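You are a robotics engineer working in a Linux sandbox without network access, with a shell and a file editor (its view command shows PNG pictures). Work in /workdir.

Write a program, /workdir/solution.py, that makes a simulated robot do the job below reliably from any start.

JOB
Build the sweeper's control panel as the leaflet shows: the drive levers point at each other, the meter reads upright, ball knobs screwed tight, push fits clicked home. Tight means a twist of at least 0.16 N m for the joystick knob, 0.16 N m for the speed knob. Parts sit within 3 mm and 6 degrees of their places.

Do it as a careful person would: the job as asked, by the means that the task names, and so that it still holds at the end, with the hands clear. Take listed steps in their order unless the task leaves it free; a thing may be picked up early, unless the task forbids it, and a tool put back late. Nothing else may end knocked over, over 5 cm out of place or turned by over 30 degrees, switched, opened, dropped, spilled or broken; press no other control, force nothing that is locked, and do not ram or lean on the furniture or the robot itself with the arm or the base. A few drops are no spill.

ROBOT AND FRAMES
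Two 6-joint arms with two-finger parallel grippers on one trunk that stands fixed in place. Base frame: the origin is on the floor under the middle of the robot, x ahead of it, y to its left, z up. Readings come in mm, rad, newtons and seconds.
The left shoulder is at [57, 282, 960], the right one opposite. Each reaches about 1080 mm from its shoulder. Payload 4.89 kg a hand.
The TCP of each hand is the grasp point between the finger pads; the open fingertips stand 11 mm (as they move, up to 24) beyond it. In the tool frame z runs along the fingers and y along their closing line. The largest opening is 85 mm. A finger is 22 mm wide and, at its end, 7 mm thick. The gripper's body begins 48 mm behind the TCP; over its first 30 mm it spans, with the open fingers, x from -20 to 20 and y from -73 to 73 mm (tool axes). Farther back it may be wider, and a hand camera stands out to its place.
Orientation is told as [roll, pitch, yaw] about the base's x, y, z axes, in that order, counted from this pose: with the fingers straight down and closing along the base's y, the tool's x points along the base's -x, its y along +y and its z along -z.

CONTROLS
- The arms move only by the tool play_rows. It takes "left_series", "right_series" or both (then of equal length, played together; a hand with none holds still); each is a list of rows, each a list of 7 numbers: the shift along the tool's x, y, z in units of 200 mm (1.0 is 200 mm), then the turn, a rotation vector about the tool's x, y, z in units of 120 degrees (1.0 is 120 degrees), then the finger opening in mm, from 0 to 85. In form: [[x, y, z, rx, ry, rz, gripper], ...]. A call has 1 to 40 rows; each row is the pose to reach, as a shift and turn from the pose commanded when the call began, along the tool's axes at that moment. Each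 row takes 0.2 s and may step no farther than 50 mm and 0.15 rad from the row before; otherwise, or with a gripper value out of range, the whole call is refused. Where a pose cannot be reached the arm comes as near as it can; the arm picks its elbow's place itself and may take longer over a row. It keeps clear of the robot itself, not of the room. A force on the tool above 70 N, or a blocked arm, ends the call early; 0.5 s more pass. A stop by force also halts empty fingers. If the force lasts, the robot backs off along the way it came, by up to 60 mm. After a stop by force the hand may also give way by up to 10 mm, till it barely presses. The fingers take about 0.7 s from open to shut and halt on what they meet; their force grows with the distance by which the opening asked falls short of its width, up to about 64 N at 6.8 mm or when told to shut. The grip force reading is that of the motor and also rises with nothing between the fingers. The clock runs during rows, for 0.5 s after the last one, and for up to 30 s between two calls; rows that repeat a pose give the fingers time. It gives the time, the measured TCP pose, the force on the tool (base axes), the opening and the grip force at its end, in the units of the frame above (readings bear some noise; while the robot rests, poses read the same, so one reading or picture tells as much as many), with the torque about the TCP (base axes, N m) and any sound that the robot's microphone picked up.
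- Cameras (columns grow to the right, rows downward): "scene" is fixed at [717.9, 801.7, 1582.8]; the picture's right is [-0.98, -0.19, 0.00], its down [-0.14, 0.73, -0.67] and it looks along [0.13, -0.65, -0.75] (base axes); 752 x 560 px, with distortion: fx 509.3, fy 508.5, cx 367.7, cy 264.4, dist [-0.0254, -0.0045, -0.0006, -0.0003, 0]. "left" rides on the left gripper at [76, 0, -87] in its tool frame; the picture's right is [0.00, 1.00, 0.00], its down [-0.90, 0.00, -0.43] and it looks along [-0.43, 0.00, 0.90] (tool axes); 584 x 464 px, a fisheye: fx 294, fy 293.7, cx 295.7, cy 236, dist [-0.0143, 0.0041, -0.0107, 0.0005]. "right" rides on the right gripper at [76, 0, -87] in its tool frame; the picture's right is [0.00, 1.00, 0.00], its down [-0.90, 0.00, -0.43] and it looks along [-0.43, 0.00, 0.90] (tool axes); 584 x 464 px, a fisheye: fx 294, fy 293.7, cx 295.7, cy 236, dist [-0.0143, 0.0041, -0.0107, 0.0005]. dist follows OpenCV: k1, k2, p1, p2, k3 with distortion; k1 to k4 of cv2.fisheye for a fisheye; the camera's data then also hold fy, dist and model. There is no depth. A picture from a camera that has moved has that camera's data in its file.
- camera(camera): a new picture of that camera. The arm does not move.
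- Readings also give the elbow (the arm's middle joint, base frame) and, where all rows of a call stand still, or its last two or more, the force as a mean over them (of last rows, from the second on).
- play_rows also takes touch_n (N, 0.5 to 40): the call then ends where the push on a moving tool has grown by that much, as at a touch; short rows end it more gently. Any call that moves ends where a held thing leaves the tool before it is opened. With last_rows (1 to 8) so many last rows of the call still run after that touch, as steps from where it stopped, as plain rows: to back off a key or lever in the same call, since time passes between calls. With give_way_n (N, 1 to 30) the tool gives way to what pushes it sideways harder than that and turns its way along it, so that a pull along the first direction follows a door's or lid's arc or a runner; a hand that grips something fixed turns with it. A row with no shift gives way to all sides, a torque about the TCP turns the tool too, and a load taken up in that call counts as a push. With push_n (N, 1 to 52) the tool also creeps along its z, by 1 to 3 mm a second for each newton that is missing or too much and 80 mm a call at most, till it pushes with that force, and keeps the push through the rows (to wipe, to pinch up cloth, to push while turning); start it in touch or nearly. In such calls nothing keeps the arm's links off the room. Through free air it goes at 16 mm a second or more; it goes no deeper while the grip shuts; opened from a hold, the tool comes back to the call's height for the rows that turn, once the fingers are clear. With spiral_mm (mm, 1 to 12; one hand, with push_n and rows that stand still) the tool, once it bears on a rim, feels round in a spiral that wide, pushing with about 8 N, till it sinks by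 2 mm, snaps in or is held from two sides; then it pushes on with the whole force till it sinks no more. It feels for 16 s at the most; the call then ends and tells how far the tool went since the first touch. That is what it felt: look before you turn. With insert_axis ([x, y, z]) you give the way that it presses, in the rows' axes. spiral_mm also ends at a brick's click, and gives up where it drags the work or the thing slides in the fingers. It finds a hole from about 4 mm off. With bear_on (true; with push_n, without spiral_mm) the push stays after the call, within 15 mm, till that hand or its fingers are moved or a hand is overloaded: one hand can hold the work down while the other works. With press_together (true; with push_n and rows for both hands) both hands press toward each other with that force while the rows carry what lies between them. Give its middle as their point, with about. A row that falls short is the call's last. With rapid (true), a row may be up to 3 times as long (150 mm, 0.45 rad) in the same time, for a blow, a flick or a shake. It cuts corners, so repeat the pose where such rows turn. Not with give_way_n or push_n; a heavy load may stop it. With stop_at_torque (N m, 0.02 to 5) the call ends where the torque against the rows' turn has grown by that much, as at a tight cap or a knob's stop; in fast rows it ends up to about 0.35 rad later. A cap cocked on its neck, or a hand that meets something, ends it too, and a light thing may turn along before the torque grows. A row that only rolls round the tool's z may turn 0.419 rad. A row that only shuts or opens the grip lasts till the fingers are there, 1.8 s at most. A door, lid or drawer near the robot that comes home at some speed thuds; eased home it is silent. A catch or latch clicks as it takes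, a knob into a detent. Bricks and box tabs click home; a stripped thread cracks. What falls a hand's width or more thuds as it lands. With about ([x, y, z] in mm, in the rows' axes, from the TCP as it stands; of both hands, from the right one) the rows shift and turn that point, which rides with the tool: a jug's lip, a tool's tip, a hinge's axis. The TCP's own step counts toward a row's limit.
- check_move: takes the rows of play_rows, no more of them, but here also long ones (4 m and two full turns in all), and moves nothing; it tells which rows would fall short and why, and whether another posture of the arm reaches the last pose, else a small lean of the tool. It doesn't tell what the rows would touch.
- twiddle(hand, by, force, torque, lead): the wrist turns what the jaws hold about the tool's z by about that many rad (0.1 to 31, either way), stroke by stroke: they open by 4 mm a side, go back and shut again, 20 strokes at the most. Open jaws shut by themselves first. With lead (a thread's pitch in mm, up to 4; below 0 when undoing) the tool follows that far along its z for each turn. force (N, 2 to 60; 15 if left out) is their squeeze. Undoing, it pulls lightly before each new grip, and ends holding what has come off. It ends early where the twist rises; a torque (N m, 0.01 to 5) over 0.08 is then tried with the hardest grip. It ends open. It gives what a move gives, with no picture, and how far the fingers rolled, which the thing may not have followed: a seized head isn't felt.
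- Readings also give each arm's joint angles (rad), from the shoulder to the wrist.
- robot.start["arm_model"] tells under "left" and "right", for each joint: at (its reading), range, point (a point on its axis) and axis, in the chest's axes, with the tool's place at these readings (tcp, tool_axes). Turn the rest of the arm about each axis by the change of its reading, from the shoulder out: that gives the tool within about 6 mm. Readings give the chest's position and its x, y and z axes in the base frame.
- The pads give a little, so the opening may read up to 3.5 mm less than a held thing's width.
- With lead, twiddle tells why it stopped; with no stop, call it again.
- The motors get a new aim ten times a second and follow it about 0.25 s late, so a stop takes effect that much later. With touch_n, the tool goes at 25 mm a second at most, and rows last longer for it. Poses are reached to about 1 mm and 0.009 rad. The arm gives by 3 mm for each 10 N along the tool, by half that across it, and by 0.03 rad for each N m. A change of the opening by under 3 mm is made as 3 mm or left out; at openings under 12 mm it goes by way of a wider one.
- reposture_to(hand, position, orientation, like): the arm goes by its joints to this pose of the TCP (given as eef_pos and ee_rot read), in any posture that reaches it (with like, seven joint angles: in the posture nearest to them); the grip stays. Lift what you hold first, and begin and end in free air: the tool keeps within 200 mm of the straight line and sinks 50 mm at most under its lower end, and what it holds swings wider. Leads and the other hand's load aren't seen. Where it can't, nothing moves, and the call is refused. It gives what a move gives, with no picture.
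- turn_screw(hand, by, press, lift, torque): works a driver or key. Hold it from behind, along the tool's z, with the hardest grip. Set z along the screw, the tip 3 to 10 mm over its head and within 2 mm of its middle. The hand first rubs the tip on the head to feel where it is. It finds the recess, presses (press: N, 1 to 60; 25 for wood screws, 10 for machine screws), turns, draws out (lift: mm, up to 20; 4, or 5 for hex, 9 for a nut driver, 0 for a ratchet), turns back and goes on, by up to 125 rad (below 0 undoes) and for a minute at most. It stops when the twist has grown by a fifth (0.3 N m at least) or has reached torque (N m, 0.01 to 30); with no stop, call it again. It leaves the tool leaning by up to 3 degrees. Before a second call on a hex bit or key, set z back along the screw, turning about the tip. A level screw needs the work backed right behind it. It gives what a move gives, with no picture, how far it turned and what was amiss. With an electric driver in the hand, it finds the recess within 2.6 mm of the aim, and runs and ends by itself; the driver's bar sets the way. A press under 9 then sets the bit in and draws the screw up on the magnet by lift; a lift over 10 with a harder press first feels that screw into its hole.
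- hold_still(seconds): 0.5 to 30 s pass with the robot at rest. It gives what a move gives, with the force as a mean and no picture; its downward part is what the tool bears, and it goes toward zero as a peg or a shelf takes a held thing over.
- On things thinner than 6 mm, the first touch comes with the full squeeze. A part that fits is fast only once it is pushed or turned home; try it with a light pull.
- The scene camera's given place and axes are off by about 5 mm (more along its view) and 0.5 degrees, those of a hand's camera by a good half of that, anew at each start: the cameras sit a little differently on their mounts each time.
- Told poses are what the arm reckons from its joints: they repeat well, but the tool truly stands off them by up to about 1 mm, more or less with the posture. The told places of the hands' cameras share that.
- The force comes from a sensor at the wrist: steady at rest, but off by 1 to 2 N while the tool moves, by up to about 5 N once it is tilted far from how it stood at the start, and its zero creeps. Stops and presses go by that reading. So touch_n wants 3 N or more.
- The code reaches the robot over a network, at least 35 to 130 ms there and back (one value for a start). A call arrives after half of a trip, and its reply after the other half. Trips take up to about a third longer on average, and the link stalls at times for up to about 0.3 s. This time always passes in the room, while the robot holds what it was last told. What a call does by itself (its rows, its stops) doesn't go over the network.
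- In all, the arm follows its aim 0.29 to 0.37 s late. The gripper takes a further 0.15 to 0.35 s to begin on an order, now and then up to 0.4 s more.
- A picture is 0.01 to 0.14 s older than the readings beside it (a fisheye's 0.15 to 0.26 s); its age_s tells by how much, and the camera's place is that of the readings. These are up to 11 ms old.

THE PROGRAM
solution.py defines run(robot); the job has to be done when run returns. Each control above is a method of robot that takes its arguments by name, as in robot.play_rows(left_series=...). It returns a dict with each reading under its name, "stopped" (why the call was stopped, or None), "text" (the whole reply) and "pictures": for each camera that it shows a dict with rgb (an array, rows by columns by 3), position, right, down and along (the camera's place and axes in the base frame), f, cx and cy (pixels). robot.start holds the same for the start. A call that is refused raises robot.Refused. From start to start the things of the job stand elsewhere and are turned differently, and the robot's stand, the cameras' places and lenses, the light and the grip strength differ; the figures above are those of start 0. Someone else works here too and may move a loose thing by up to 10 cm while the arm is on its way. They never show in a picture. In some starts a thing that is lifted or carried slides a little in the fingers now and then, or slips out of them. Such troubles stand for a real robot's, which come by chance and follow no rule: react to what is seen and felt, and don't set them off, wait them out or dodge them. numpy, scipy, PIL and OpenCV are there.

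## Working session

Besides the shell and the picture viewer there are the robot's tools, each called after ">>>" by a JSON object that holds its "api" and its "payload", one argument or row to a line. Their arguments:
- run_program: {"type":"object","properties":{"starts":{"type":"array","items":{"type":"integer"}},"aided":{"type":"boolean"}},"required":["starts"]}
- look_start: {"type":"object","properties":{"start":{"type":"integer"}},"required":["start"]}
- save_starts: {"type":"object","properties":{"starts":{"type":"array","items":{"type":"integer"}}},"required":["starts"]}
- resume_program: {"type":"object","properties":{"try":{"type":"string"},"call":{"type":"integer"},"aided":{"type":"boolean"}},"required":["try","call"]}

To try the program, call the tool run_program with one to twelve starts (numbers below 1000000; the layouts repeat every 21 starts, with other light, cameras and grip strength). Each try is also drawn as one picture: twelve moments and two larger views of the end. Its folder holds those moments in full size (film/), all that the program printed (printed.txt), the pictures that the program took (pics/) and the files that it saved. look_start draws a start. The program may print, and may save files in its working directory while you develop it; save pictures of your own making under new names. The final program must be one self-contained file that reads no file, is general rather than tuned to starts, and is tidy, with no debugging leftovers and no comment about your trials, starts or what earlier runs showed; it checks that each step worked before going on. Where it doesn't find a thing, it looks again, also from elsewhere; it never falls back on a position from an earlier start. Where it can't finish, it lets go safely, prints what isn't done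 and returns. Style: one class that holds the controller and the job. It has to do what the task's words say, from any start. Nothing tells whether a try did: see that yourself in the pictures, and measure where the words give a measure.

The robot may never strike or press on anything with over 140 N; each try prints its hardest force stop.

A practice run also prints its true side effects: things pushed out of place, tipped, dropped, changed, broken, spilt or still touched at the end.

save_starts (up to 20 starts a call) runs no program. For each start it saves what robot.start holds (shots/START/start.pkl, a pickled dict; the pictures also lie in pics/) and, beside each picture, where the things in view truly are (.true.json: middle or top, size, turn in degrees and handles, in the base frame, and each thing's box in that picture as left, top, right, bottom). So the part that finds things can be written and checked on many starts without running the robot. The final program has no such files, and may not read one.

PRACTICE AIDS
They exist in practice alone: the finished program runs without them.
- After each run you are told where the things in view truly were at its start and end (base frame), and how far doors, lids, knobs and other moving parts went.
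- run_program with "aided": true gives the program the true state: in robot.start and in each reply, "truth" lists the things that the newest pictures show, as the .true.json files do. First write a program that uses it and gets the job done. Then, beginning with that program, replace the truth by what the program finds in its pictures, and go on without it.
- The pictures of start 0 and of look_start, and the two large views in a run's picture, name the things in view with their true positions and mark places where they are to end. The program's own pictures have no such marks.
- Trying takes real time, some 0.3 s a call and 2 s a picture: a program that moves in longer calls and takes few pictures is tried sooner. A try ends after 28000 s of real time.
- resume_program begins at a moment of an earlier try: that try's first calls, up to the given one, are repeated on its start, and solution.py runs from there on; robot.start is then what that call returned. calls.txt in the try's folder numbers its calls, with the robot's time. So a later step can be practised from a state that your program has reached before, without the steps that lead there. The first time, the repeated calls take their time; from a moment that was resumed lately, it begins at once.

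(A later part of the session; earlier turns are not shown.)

View /tmp/m.png

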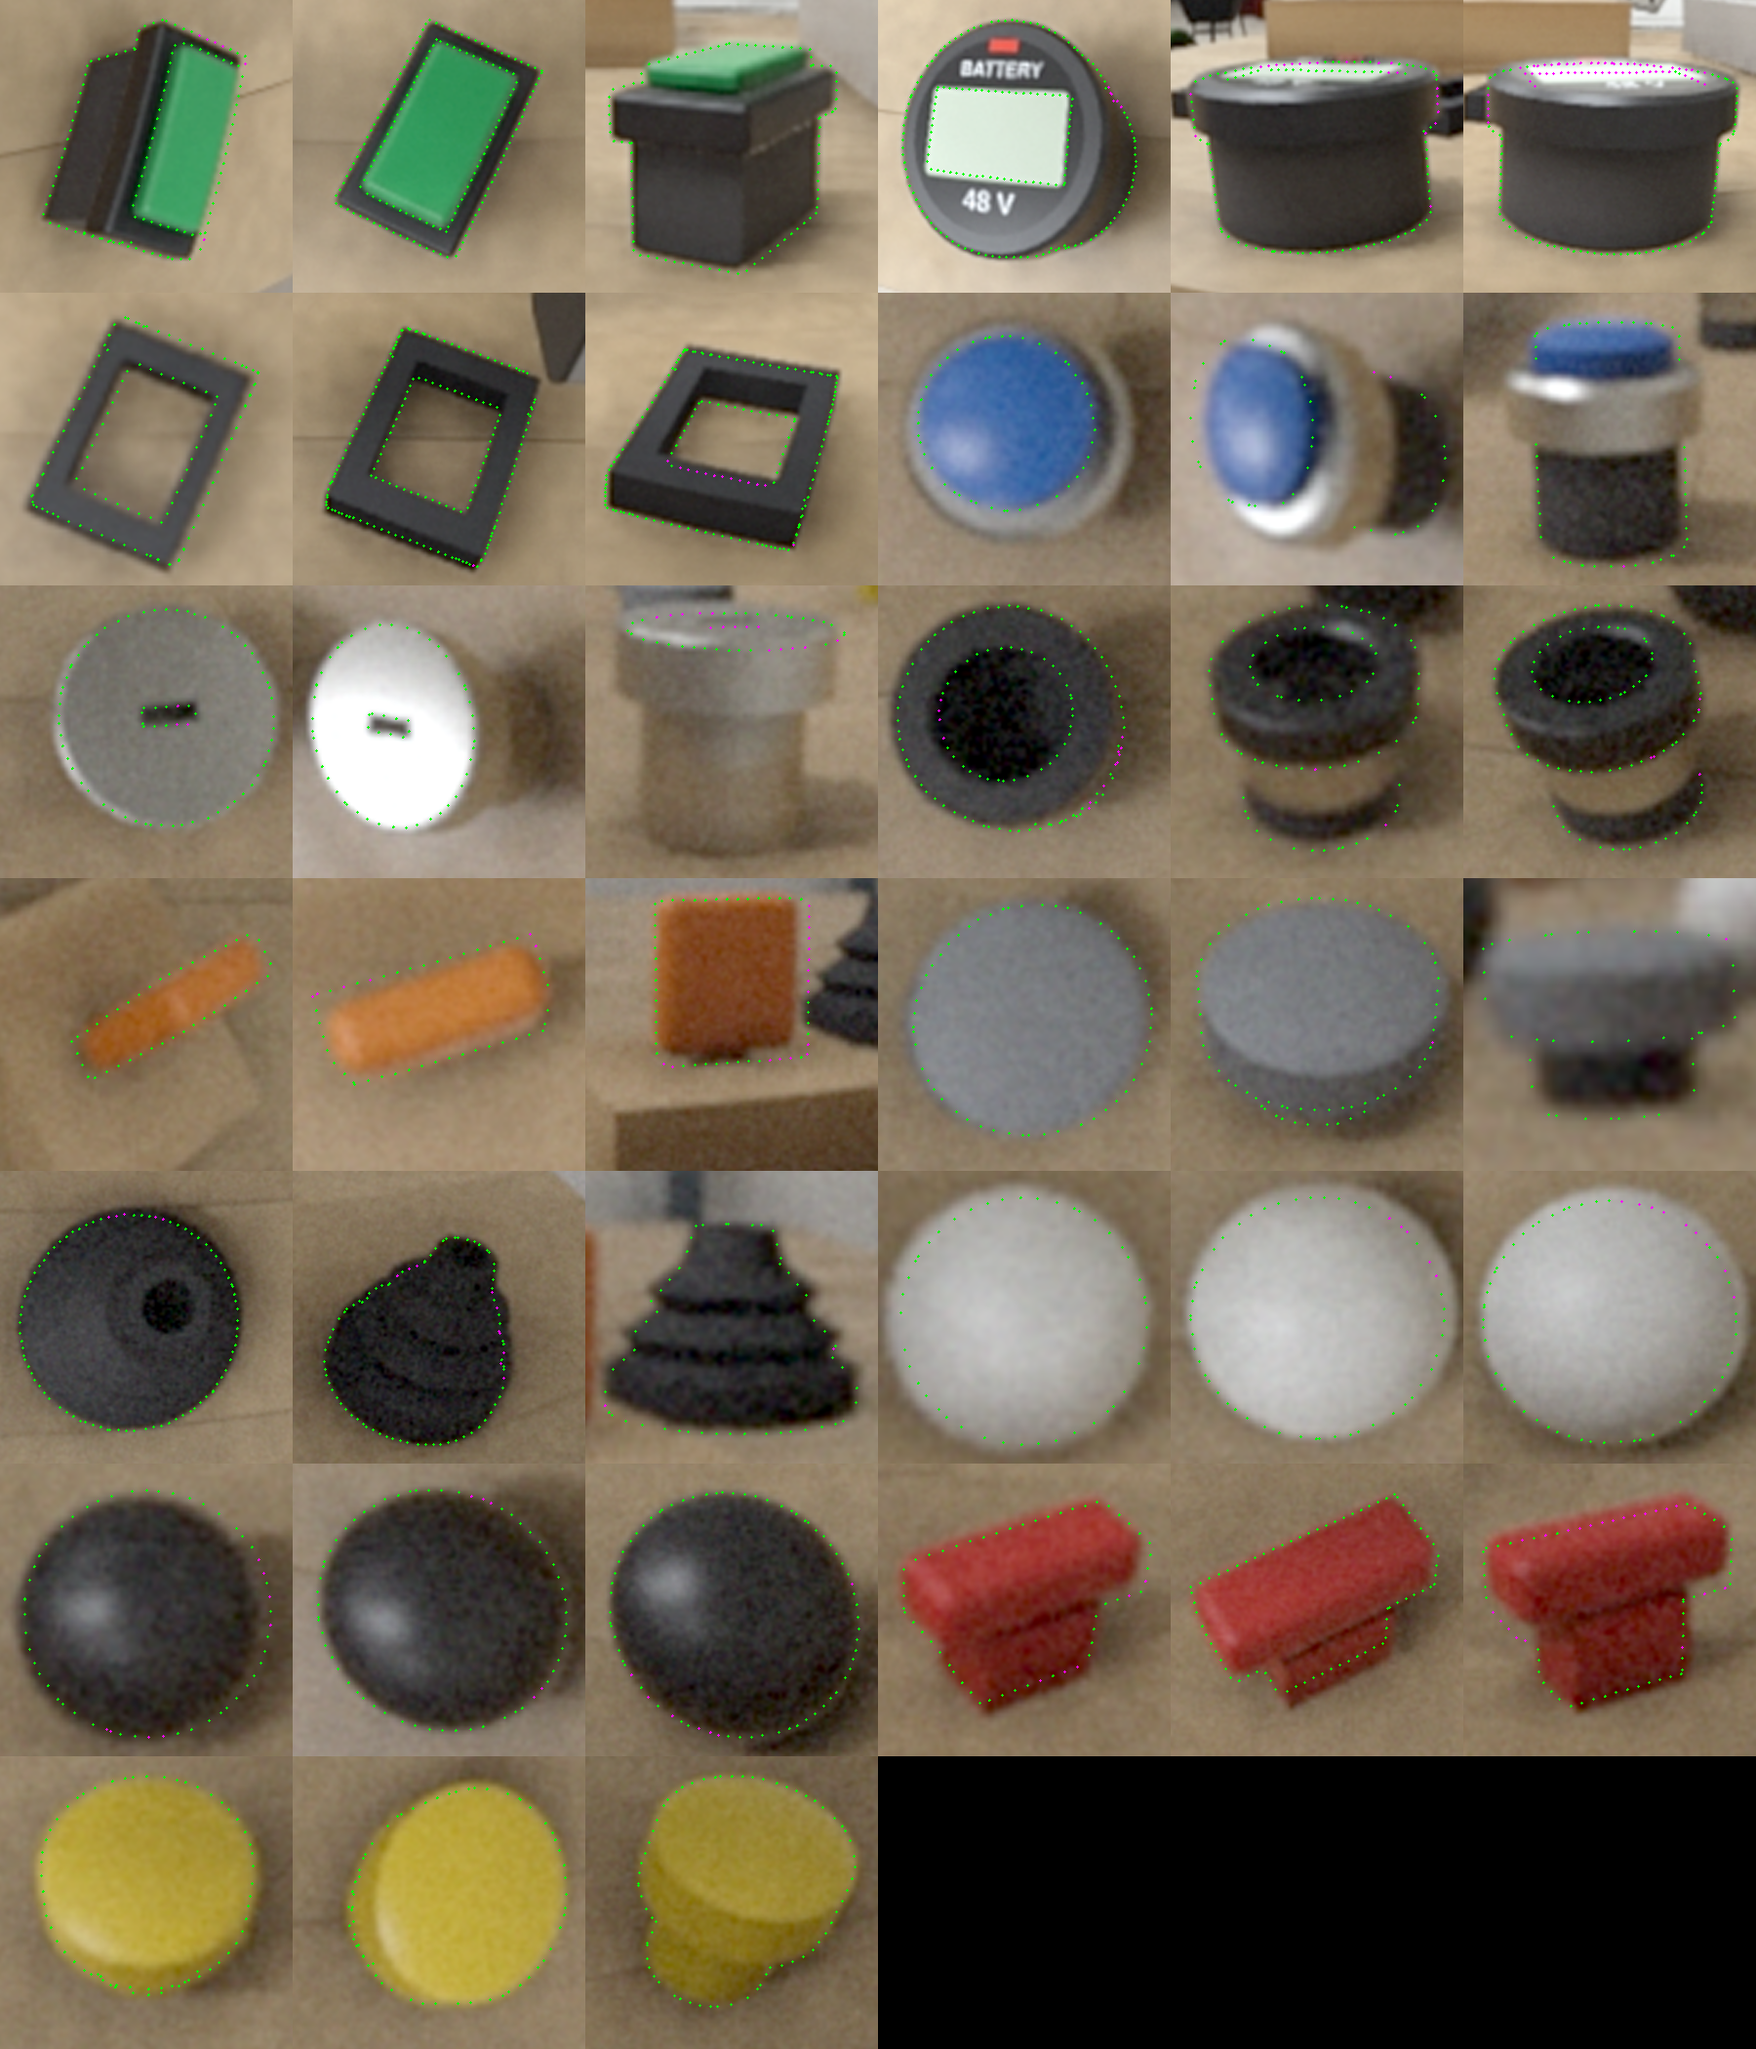

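View /tmp/m2.png

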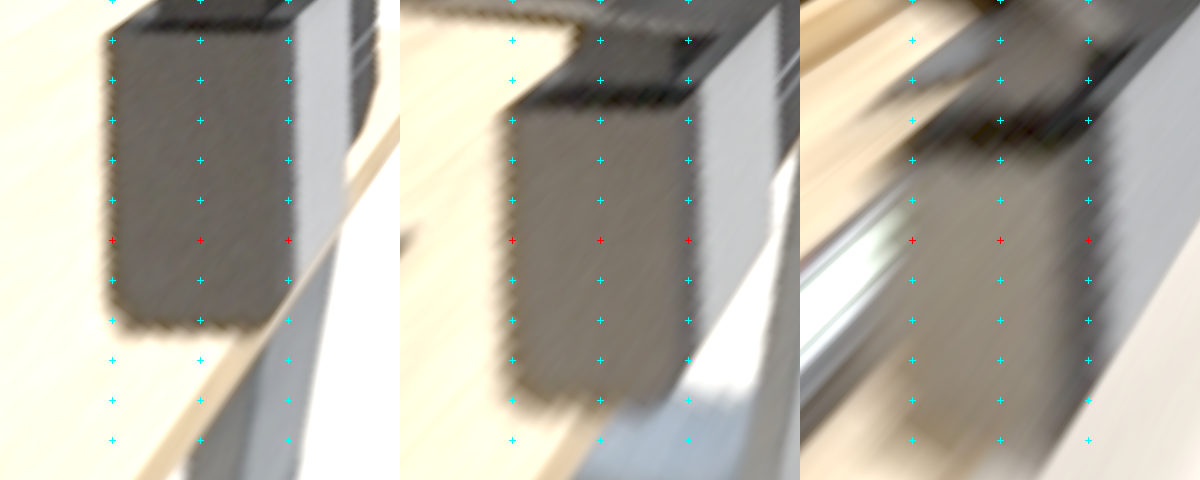

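```bash
cd /workdir; ls -la dev dev/src; wc -l dev/src/*.py; cat dev/src/10_head.py dev/src/20_shapes.py
```

```text
dev:
total 68
drwxr-xr-x 3 agent agent 4096 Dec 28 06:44 .
drwxr-xr-x 7 agent agent 4096 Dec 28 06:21 ..
-rw-r--r-- 1 agent agent 3516 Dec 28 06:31 ba.py
-rw-r--r-- 1 agent agent 1774 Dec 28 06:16 base0.py
-rw-r--r-- 1 agent agent  240 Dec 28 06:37 build.py
-rw-r--r-- 1 agent agent 1761 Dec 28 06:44 dv.py
-rw-r--r-- 1 agent agent 1974 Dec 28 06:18 geo0.py
-rw-r--r-- 1 agent agent  994 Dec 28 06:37 h_survey.py
-rw-r--r-- 1 agent agent 1267 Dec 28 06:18 kin0.py
-rw-r--r-- 1 agent agent  723 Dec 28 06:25 mont.py
drwxr-xr-x 2 agent agent 4096 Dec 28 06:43 src
-rw-r--r-- 1 agent agent  740 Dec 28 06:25 t1.py
-rw-r--r-- 1 agent agent 1857 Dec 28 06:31 t2.py
-rw-r--r-- 1 agent agent 1462 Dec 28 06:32 t3.py
-rw-r--r-- 1 agent agent  645 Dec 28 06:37 t4.py
-rw-r--r-- 1 agent agent 2927 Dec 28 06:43 t5.py
-rw-r--r-- 1 agent agent 1325 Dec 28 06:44 t6.py

dev/src:
total 44
drwxr-xr-x 2 agent agent 4096 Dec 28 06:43 .
drwxr-xr-x 3 agent agent 4096 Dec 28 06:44 ..
-rw-r--r-- 1 agent agent 2031 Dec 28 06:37 10_head.py
-rw-r--r-- 1 agent agent 5326 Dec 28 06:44 20_shapes.py
-rw-r--r-- 1 agent agent 3863 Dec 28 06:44 30_models.py
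-rw-r--r-- 1 agent agent 9596 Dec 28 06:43 40_pictures.py
-rw-r--r-- 1 agent agent 6945 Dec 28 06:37 50_motion.py
   77 dev/src/10_head.py
  113 dev/src/20_shapes.py
   55 dev/src/30_models.py
  189 dev/src/40_pictures.py
  147 dev/src/50_motion.py
  581 total
"""Builds the sweeper's control panel in the order of the leaflet.

Lengths are in mm, poses are 4 x 4 matrices. A part's own frame has its origin under its foot, z up and
x along the panel's length once it is fitted. The panel's frame lies in the middle of its top, x to the
robot's right and y away from it.
"""
from types import SimpleNamespace as Record

import cv2
import numpy as np
from scipy.ndimage import gaussian_filter1d
from scipy.optimize import least_squares
from scipy.spatial import ConvexHull
from scipy.spatial.transform import Rotation

HANDS = ("left", "right")
UP = np.array([0.0, 0.0, 1.0])
FINGERS_DOWN = np.diag([-1.0, 1.0, -1.0])
BENCH_Z = 750.0
PANEL_Z = 790.0


# ---------------------------------------------------------------- geometry

def unit(v):
    v = np.asarray(v, float)
    return v / np.maximum(np.linalg.norm(v, axis=-1, keepdims=True), 1e-12)


def turn(rotvec):
    return Rotation.from_rotvec(rotvec).as_matrix()


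def rotvec_of(R):
    return Rotation.from_matrix(R[:3, :3]).as_rotvec()


def frame(p=(0, 0, 0), R=np.eye(3)):
    T = np.eye(4)
    T[:3, :3], T[:3, 3] = R, p
    return T


def upright(x, y, z, yaw=0.0):
    return frame((x, y, z), turn(UP * yaw))


def inverse(T):
    return frame(-T[:3, :3].T @ T[:3, 3], T[:3, :3].T)


def carry(T, points):
    return np.asarray(points, float) @ T[:3, :3].T + T[:3, 3]


def shifted(T, shift):
    return frame(T[:3, 3] + shift, T[:3, :3])


def yaw_of(T):
    return np.arctan2(T[1, 0], T[0, 0])


def tilt_of(T):
    return np.degrees(np.arccos(np.clip(T[2, 2], -1, 1)))


def gap(A, B):
    """Distance (mm) and angle (degrees) between two poses."""
    return np.linalg.norm(A[:3, 3] - B[:3, 3]), np.degrees(np.linalg.norm(rotvec_of(inverse(A) @ B)))


def tool_at(p, yaw=0.0, pitch=0.0, roll=0.0):
    """A tool pose; the angles (degrees) are counted from fingers down, pitch leaning them away from the camera."""
    return frame(p, Rotation.from_euler("xyz", [roll, -pitch, yaw], degrees=True).as_matrix() @ FINGERS_DOWN)


# ---------------------------------------------------------------- shapes, as lists of convex solids

def solid(points, colour):
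    hull = ConvexHull(points)
    _, first, face = np.unique(np.round(hull.equations, 3) + 0.0, axis=0, return_index=True, return_inverse=True)
    face = face.ravel()
    edges = [(np.delete(hull.simplices[i], k), (face[i], face[j]))
             for i, row in enumerate(hull.neighbors) for k, j in enumerate(row) if i < j and face[i] != face[j]]
    points = np.asarray(points, float)
    return Record(points=points[hull.vertices], planes=hull.equations[first], colour=colour,
                  ends=points[np.array([e[0] for e in edges])], sides=np.array([e[1] for e in edges]))


def ring(radius, centre, axis=UP, sides=24):
    first = unit(np.cross([0.0, 1.0, 0.0], axis))
    angle = np.arange(sides)[:, None] * 2 * np.pi / sides
    radius = radius / (1 - (np.pi / sides) ** 2 / 3)
    return centre + radius * (np.cos(angle) * first + np.sin(angle) * np.cross(axis, first))


def lathe(colour, *profile, at=(0, 0)):
    """A convex body of revolution from pairs of height and radius."""
    return solid(np.vstack([ring(r, np.array([*at, z], float)) for z, r in profile]), colour)


def drum(colour, radius, low, high, at=(0, 0)):
    return lathe(colour, (low, radius), (high, radius), at=at)


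def block(colour, length, width, low, high, at=(0, 0)):
    return solid([[at[0] + a * length / 2, at[1] + b * width / 2, z]
                  for a in (-1, 1) for b in (-1, 1) for z in (low, high)], colour)


def ball(colour, radius, middle):
    heights = middle - radius * np.cos(np.linspace(np.arccos(middle / radius), np.pi - 0.1, 13))
    return lathe(colour, *[(z, 1.004 * np.sqrt(radius ** 2 - (z - middle) ** 2)) for z in heights])


def tube(stations):
    """A black tube in the x-z plane through stations of x, z, heading (degrees from upright) and radius."""
    rings = [ring(r, np.array([x, 0.0, z]), np.array([np.sin(np.radians(a)), 0.0, np.cos(np.radians(a))]), 12)
             for x, z, a, r in stations]
    return [solid(np.vstack(pair), "black") for pair in zip(rings, rings[1:])]


def bend(x, z, size, radius, first):
    return [(x - size * np.cos(np.radians(a)), z + size * np.sin(np.radians(a)), a, radius)
            for a in first + np.array([0, 30, 60, 90])]


def hoop(span, height, size, radius):
    half = span / 2
    return tube([(-half, 0, 0, radius), *bend(size - half, height - size, size, radius, 0),
                 *bend(half - size, height - size, size, radius, 90), (half, 0, 180, radius)])


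def square_ring(colour, length, width, wall_x, wall_y, low, high, at=(0, 0)):
    return [piece for s in (-1, 1) for piece in (
        block(colour, wall_x, width, low, high, (at[0] + s * (length - wall_x) / 2, at[1])),
        block(colour, length, wall_y, low, high, (at[0], at[1] + s * (width - wall_y) / 2)))]


def shape(*solids):
    starts = np.cumsum([0] + [len(s.planes) for s in solids])
    points = np.vstack([s.points for s in solids])
    middle = (points.min(0) + points.max(0)) / 2
    return Record(solids=solids, planes=np.vstack([s.planes for s in solids]), starts=starts[:-1], points=points,
                  ends=np.vstack([s.ends for s in solids]),
                  sides=np.vstack([s.sides + start for s, start in zip(solids, starts)]),
                  owner=np.concatenate([np.full(len(s.ends), i) for i, s in enumerate(solids)]),
                  colours=np.array([s.colour for s in solids] + [""]),
                  middle=middle, radius=np.linalg.norm(points - middle, axis=1).max())


def first_hit(body, eye, rays):
    """For each ray the solid that it meets first (-1 for none), and how far away."""
    slope = (rays @ body.planes[:, :3].T).astype(np.float32)
    slope[np.abs(slope) < 1e-9] = 1e-9
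    where = -(body.planes[:, :3] @ eye + body.planes[:, 3]).astype(np.float32) / slope
    enter = np.maximum.reduceat(np.where(slope < 0, where, -np.inf), body.starts, axis=1)
    leave = np.minimum.reduceat(np.where(slope > 0, where, np.inf), body.starts, axis=1)
    enter[(enter > leave) | (enter < 0)] = np.inf
    nearest = enter.min(1)
    return np.where(np.isfinite(nearest), enter.argmin(1), -1), nearest


def distance_to(body, points):
    """How far the points are from a shape, at the least; below zero inside it."""
    heights = points @ body.planes[:, :3].T + body.planes[:, 3]
    return np.maximum.reduceat(heights, body.starts, axis=1).min(1)


def fingertip(opening):
    """How far the fingertips stand beyond the TCP."""
    return np.sqrt(57.1 ** 2 - (opening / 2 - 4.9) ** 2) - 32.3


def gripper_hulls(opening):
    """Point sets in the tool's frame whose hulls cover the gripper as its camera sees it."""
    tip, half = fingertip(opening), opening / 2

    def slab(x, low, high, z, side):
        return [[a * x, side * y, z] for a in (-1, 1) for y in (low, high)]

    hulls = [np.array(slab(16, -30, 30, -48, 1) + slab(38, -30, 30, -84, 1))]
    for s in (-1, 1):
        hulls.append(np.array(slab(11, half, half + 7.5, tip, s) + slab(11, half, half + 15, tip - 38, s)))
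        hulls.append(np.array(slab(14, half + 3, half + 33, tip - 38, s) + slab(20, half + 1, half + 33, tip - 52, s)
                              + slab(20, 8 + half / 4, 68, tip - 78, s)))
    return hulls
```

```bash
cd /workdir; cat dev/src/30_models.py dev/src/40_pictures.py
```

```text
# ---------------------------------------------------------------- the things of the job

# For each colour the least and the most of its tints, and their slack.
COLOURS = {name: np.array(bounds, np.float32) for name, bounds in dict(
    black=((-4, -0.025, -0.025), (-1.05, 0.025, 0.025), (0.3, 0.04, 0.04)),
    bore=((-4, -0.03, -0.03), (-2.3, 0.03, 0.03), (0.3, 0.05, 0.05)),
    hole=((-4, -0.02, -0.02), (-0.7, 0.04, 0.04), (0.3, 0.05, 0.05)),
    grey=((-0.3, -0.01, -0.01), (0.3, 0.01, 0.01), (0.4, 0.025, 0.025)),
    label=((0.3, -0.01, -0.01), (0.9, 0.01, 0.01), (0.15, 0.03, 0.03)),
    steel=((-0.8, -0.01, -0.01), (-0.25, 0.015, 0.02), (0.2, 0.03, 0.03)),
    metal=((-0.8, -0.015, -0.015), (0.9, 0.015, 0.02), (0.3, 0.025, 0.025)),
    slate=((-0.75, -0.025, -0.035), (-0.2, 0, -0.008), (0.25, 0.02, 0.02)),
    white=((-0.1, -0.012, -0.012), (0.8, 0.015, 0.015), (0.3, 0.025, 0.025)),
    display=((0.1, -0.05, -0.01), (1.0, 0, 0.03), (0.3, 0.03, 0.03)),
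    green=((-1.5, -0.6, 0.02), (0.6, -0.1, 0.4), (0.4, 0.04, 0.06)),
    blue=((-1.5, -0.25, -0.5), (0.4, 0, -0.09), (0.4, 0.06, 0.04)),
    red=((-1.8, 0.22, -0.08), (0.3, 0.8, 0.04), (0.4, 0.06, 0.04)),
    orange=((-1.4, 0.18, 0.09), (0.4, 0.45, 0.26), (0.4, 0.05, 0.03)),
    yellow=((-1.2, 0, 0.19), (0.6, 0.13, 0.55), (0.4, 0.05, 0.05)),
    wood=((-0.9, 0.045, 0.045), (0.4, 0.11, 0.13), (0.4, 0.025, 0.025))).items()}
UNSEEN = ("mirror",)

SHAPES = dict(
    light=shape(block("black", 22, 38, 0, 22), block("black", 27, 44, 22, 31), block("green", 19, 35, 31, 35)),
    meter=shape(drum("black", 25.8, 0, 22), drum("black", 29, 22, 32), block("display", 39, 21, 32, 32.3)),
    horn=shape(drum("black", 10.8, 0, 18), drum("mirror", 14, 18, 27), drum("blue", 10.3, 27, 31.5)),
    lock=shape(drum("mirror", 11.8, 0, 20), drum("mirror", 15.3, 20, 29.8), drum("metal", 15.3, 29.8, 30),
               block("hole", 7.6, 2.6, 30, 30.1)),
    outlet=shape(drum("black", 13.8, 0, 8), drum("mirror", 13.9, 8, 22), drum("black", 17, 22, 31),
                 drum("bore", 10.3, 31, 31.1)),
    key=shape(block("mirror", 7, 2, 0, 15), block("orange", 24, 7, 15, 41)),
    cover=shape(drum("black", 9.8, 0, 10), drum("slate", 15, 10, 19)),
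    boot=shape(lathe("black", (0, 26.3), (6, 26.3), (14, 18)), lathe("black", (14, 22), (22, 13.5)),
               lathe("black", (22, 17), (30, 10.5)), lathe("black", (30, 10.5), (38, 8))),
    seal=shape(*square_ring("black", 42, 57, 7.5, 8, 0, 10)),
    speed=shape(ball("white", 14, 12.5)),
    joystick=shape(ball("black", 17, 15)),
    brake=shape(block("red", 26, 12, 0, 18), block("red", 45, 16, 18, 30)),
    broom=shape(drum("yellow", 10, 0, 14), drum("yellow", 15.5, 14, 24)),
    lever=shape(block("black", 16, 16, 0, 36), *tube([(0, 36, 0, 10), *bend(35, 85, 35, 10, 0), (130, 120, 90, 11.5)]),
                lathe("black", (128, 6), (137, 12), (146, 14), (156, 11), (162, 7), at=(113, 0))),
    rest=shape(*hoop(104, 100, 30, 9)),
    bar=shape(*hoop(270, 120, 35, 10.5)))

HOLES = [(-240, 75, 26.4), (-170, 85, 11.3), (100, 85, 11.3), (-170, -85, 11.3), (100, -85, 11.3), (148, -85, 10),
         (252, -85, 10), (-105, -42, 14.4), (-35, -42, 12.4), (35, -42, 11.4)]
PANEL_TOP = shape(block("grey", 570, 240, -40, 0), block("label", 160, 40, 0, 0.05, (-35, 45)),
                  block("hole", 23.4, 39, 0, 0.05, (-245, -5)), *[drum("hole", r, 0, 0.05, (x, y)) for x, y, r in HOLES])
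PANEL_STEMS = shape(*[block("steel", 27, 40, 0, 8, (x, 0)) for x in (-170, 100)],
                    lathe("steel", (0, 13), (3, 13), (8, 6), at=(200, -10)), drum("steel", 5, 8, 84, (200, -10)),
                    drum("steel", 4, 84, 98, (200, -10)), drum("steel", 3.8, 0, 40, (165, 85)),
                    drum("steel", 3, 40, 52, (165, 85)), drum("steel", 4, 0, 30, (240, 85)),
                    block("steel", 15, 4, 0, 40, (-243, -88)))


# ---------------------------------------------------------------- pictures

def in_pixels(view, points):
    """Projects points of the base frame through the fisheye lens."""
    c = (np.asarray(points, float) - view.pose[:3, 3]) @ view.pose[:3, :3]
    radial = np.hypot(c[..., 0], c[..., 1]) + 1e-9
    angle = np.minimum(np.arctan2(radial, c[..., 2]), 1.35)
    a2, k = angle * angle, view.dist
    scale = angle * (1 + a2 * (k[0] + a2 * (k[1] + a2 * (k[2] + a2 * k[3])))) / radial
    return c[..., :2] * scale[..., None] * view.focal + view.centre


def sample(image, pixels):
    """The image's values at these pixels, in their arrangement."""
    flat = np.asarray(pixels, np.float32).reshape(-1, 2)
    grid = np.resize(flat, (len(flat) // 512 + 1, 512, 2))
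    values = cv2.remap(image, grid, None, cv2.INTER_LINEAR).reshape(-1, *image.shape[2:])
    return values[:len(flat)].reshape(*np.shape(pixels)[:-1], *image.shape[2:])


def draw_hull(mask, view, points):
    """Marks where a convex body lies in a picture."""
    corners = points[cv2.convexHull(in_pixels(view, points).astype(np.float32), returnPoints=False).ravel()]
    between = corners[:, None] + (np.roll(corners, -1, 0) - corners)[:, None] * np.linspace(0, 0.8, 5)[:, None]
    cv2.fillPoly(mask, [np.round(in_pixels(view, between).reshape(-1, 2) * 8).astype(np.int32)], 1, shift=3)


def hidden_by(view, things):
    """The picture's blind places: its rim, the gripper and these (shape, pose) pairs."""
    mask = np.zeros(view.blind.shape, np.uint8)
    for body, T in things:
        if unit(carry(T, body.middle) - view.pose[:3, 3]) @ view.pose[:3, 2] > 0.2:
            for piece in body.solids:
                draw_hull(mask, view, carry(T, piece.points))
    return np.maximum(view.blind, cv2.dilate(mask, np.ones((5, 5), np.uint8)))


def shown(blind, pixels):
    return sample(1.0 - blind.astype(np.float32), pixels) > 0.99


def tints(rgb):
    """Log brightness, red over green and green over blue of white-balanced colours."""
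    total = rgb.sum(-1)
    return np.stack([np.log(total / 3 + 0.03), (rgb[..., 0] - rgb[..., 1]) / (total + 0.2),
                     (rgb[..., 1] - rgb[..., 2]) / (total + 0.2)], -1)


def make_view(picture, tool, opening, mount, white):
    """A picture with its camera's corrected pose, its blind places and its balanced colours."""
    told = frame(picture["position"], np.column_stack([picture["right"], picture["down"], picture["along"]]))
    view = Record(told=told, pose=told @ mount_error(mount), tool=tool, dist=picture["dist"], raw=picture["rgb"],
                  focal=np.array([picture["f"], picture["fy"]]), centre=np.array([picture["cx"], picture["cy"]]))
    rows, columns = np.indices(view.raw.shape[:2])
    blind = (np.hypot(columns - view.centre[0], rows - view.centre[1]) > 0.985 * view.focal[0]).astype(np.uint8)
    blind[:3], blind[-3:], blind[:, :3], blind[:, -3:] = 1, 1, 1, 1
    for hull in gripper_hulls(opening):
        draw_hull(blind, view, carry(tool, hull))
    view.blind = cv2.dilate(blind, np.ones((7, 7), np.uint8))
    balance(view, white)
    return view


def mount_error(mount):
    return frame(mount[:3], turn(mount[3:] / 200))


def balance(view, white):
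    view.rgb = (view.raw / white).astype(np.float32)
    view.tint = tints(cv2.GaussianBlur(view.rgb, (0, 0), 0.9))
    view.likeness = {}


def unlikeness(tint, colour):
    """How far tints lie outside a colour's range, in units of its slack."""
    low, high, slack = COLOURS[colour]
    return np.linalg.norm((tint - np.clip(tint, low, high)) / slack, axis=-1)


def likeness(view, colour):
    if colour not in view.likeness:
        view.likeness[colour] = (1 / (1 + unlikeness(view.tint, colour) ** 2)).astype(np.float32)
    return view.likeness[colour]


def outline(view, body, T, blind, spacing=3.0):
    """Points on the edges of a shape that the camera sees between two colours, in the shape's frame."""
    eye = carry(inverse(T), view.pose[:3, 3])
    facing = body.planes[:, :3] @ eye + body.planes[:, 3] > 0
    edges = np.flatnonzero(facing[body.sides[:, 0]] != facing[body.sides[:, 1]])
    start, run = body.ends[edges, 0], body.ends[edges, 1] - body.ends[edges, 0]
    pixel = np.linalg.norm(start + run / 2 - eye, axis=1) / view.focal[0]
    sight = unit(start + run / 2 - eye)
    length = np.cumsum(np.linalg.norm(np.cross(run, sight), axis=1) / pixel)
    marks = np.arange(spacing / 2, length[-1] if len(edges) else 0, spacing)
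    index = np.searchsorted(length, marks)
    before = np.r_[0, length][index]
    points = start[index] + run[index] * ((marks - before) / (length[index] - before))[:, None]
    keep = shown(blind, in_pixels(view, carry(T, points))) if len(points) else []
    points, index = points[keep], index[keep]
    sides = body.sides[edges[index]]
    out = unit(np.cross(run[index], points - eye))
    out *= np.sign((out * (body.planes[sides[:, 0], :3] + body.planes[sides[:, 1], :3])).sum(1))[:, None]
    nudge, depth = out * pixel[index, None], np.linalg.norm(points - eye, axis=1)
    colour = body.colours[body.owner[edges[index]]]
    inner, inner_depth = first_hit(body, eye, unit(points - 0.8 * nudge - eye))
    outer, outer_depth = first_hit(body, eye, unit(points + 1.5 * nudge - eye))
    keep = ((body.colours[inner] == colour) & (body.colours[outer] != colour) & (outer_depth > depth - 3)
            & ~np.isin(colour, UNSEEN))
    return Record(points=points[keep], along=unit(run[index][keep]), out=out[keep], colour=colour[keep])


def edge_normals(view, edge, T):
    at = in_pixels(view, carry(T, edge.points))
    along = unit(in_pixels(view, carry(T, edge.points + 0.3 * edge.along)) - at)
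    normal = along[:, ::-1] * [1, -1]
    normal *= np.sign((normal * (in_pixels(view, carry(T, edge.points + 0.3 * edge.out)) - at)).sum(1))[:, None]
    return at, along, normal


def find_edges(view, edge, T, reach):
    """Looks across each outline point for the edge where its colour ends; gives pixels, normals and which were found."""
    at, along, normal = edge_normals(view, edge, T)
    steps = np.arange(-reach - 2.5, reach + 2.6, 0.5)
    across = at[:, None] + steps[:, None] * normal[:, None]
    profile = sum(sample(view.rgb, across + k * along[:, None]) for k in (-1.2, 0, 1.2)) / 3
    smooth = gaussian_filter1d(profile, 1.5, axis=1)
    strength = np.linalg.norm(gaussian_filter1d(profile, 1.5, axis=1, order=1), axis=2)
    tint, away = tints(smooth), np.zeros(strength.shape)
    for colour in set(edge.colour):
        away[edge.colour == colour] = unlikeness(tint[edge.colour == colour], colour)
    inside, outside = away[:, :-8], away[:, 8:]
    before, here, after = strength[:, 3:-5], strength[:, 4:-4], strength[:, 5:-3]
    steps = steps[4:-4]
    merit = (np.minimum(here / smooth.mean(2)[:, 4:-4].clip(0.15), 0.25) * np.clip(outside - inside + 0.15, 0, 1)
             / (1 + 0.25 * inside ** 2) / (1 + (steps / (reach + 1)) ** 2) * (here >= before) * (here > after))
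    pick = np.arange(len(at)), merit.argmax(1)
    curve = np.minimum(before[pick] - 2 * here[pick] + after[pick], -1e-9)
    offset = steps[pick[1]] + np.clip(0.25 * (before[pick] - after[pick]) / curve, -0.5, 0.5)
    return at + offset[:, None] * normal, normal, merit[pick] > 0.006


def nudged(T, change, pivot):
    """A pose after a shift (mm) and a turn (degrees) about a pivot, both along the base's axes."""
    R = turn(np.radians(change[3:]))
    return frame(pivot + change[:3] + R @ (T[:3, 3] - pivot), R @ T[:3, :3])


def fit_pose(views, body, T, freedom, reaches=(6, 3, 2), blinds=None, pivot=None, spacing=3.0):
    """Moves a shape from T onto its edges in the pictures.

    The columns of freedom are the changes (see nudged) that count as one standard deviation each. The result
    tells the pose, how many outline points are in view and what share of them lie on an edge.
    """
    blinds = blinds or [view.blind for view in views]
    pivot = carry(T, body.middle) if pivot is None else pivot
    amount = np.zeros(freedom.shape[1])
    result = Record(pose=T, seen=0, support=0.0)
    for reach in reaches:
        pose = nudged(T, freedom @ amount, pivot)
        edges = [outline(view, body, pose, blind, spacing) for view, blind in zip(views, blinds)]
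        found = [(view, edge.points, *find_edges(view, edge, pose, reach))
                 for view, edge in zip(views, edges) if len(edge.points)]
        if not found:
            return result

        def misfit(values):
            moved = nudged(T, freedom @ values, pivot)
            return np.concatenate([((in_pixels(view, carry(moved, points[ok])) - target[ok]) * normal[ok]).sum(1)
                                   for view, points, target, normal, ok in found])

        error = misfit(amount)
        slope = np.column_stack([(misfit(amount + d) - error) * 100 for d in np.eye(len(amount)) / 100])
        for width in (reach, reach / 2, reach / 3, 0.7):
            weight = 0.4 / (1 + (error / width) ** 2) ** 2
            amount = amount - np.linalg.solve(slope.T @ (slope * weight[:, None]) + np.eye(len(amount)),
                                              slope.T @ (weight * error) + amount)
            error = misfit(amount)
        seen = sum(len(edge.points) for edge in edges)
        result = Record(pose=nudged(T, freedom @ amount, pivot), seen=seen,
                        support=np.exp(-0.5 * (error / 0.9) ** 2).sum() / seen)
    return result


def freedoms(x=0, y=0, z=0, tip=0, yaw=0):
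    spread = np.diag([x, y, z, tip, tip, yaw]).astype(float)
    return spread[:, spread.any(0)]
```

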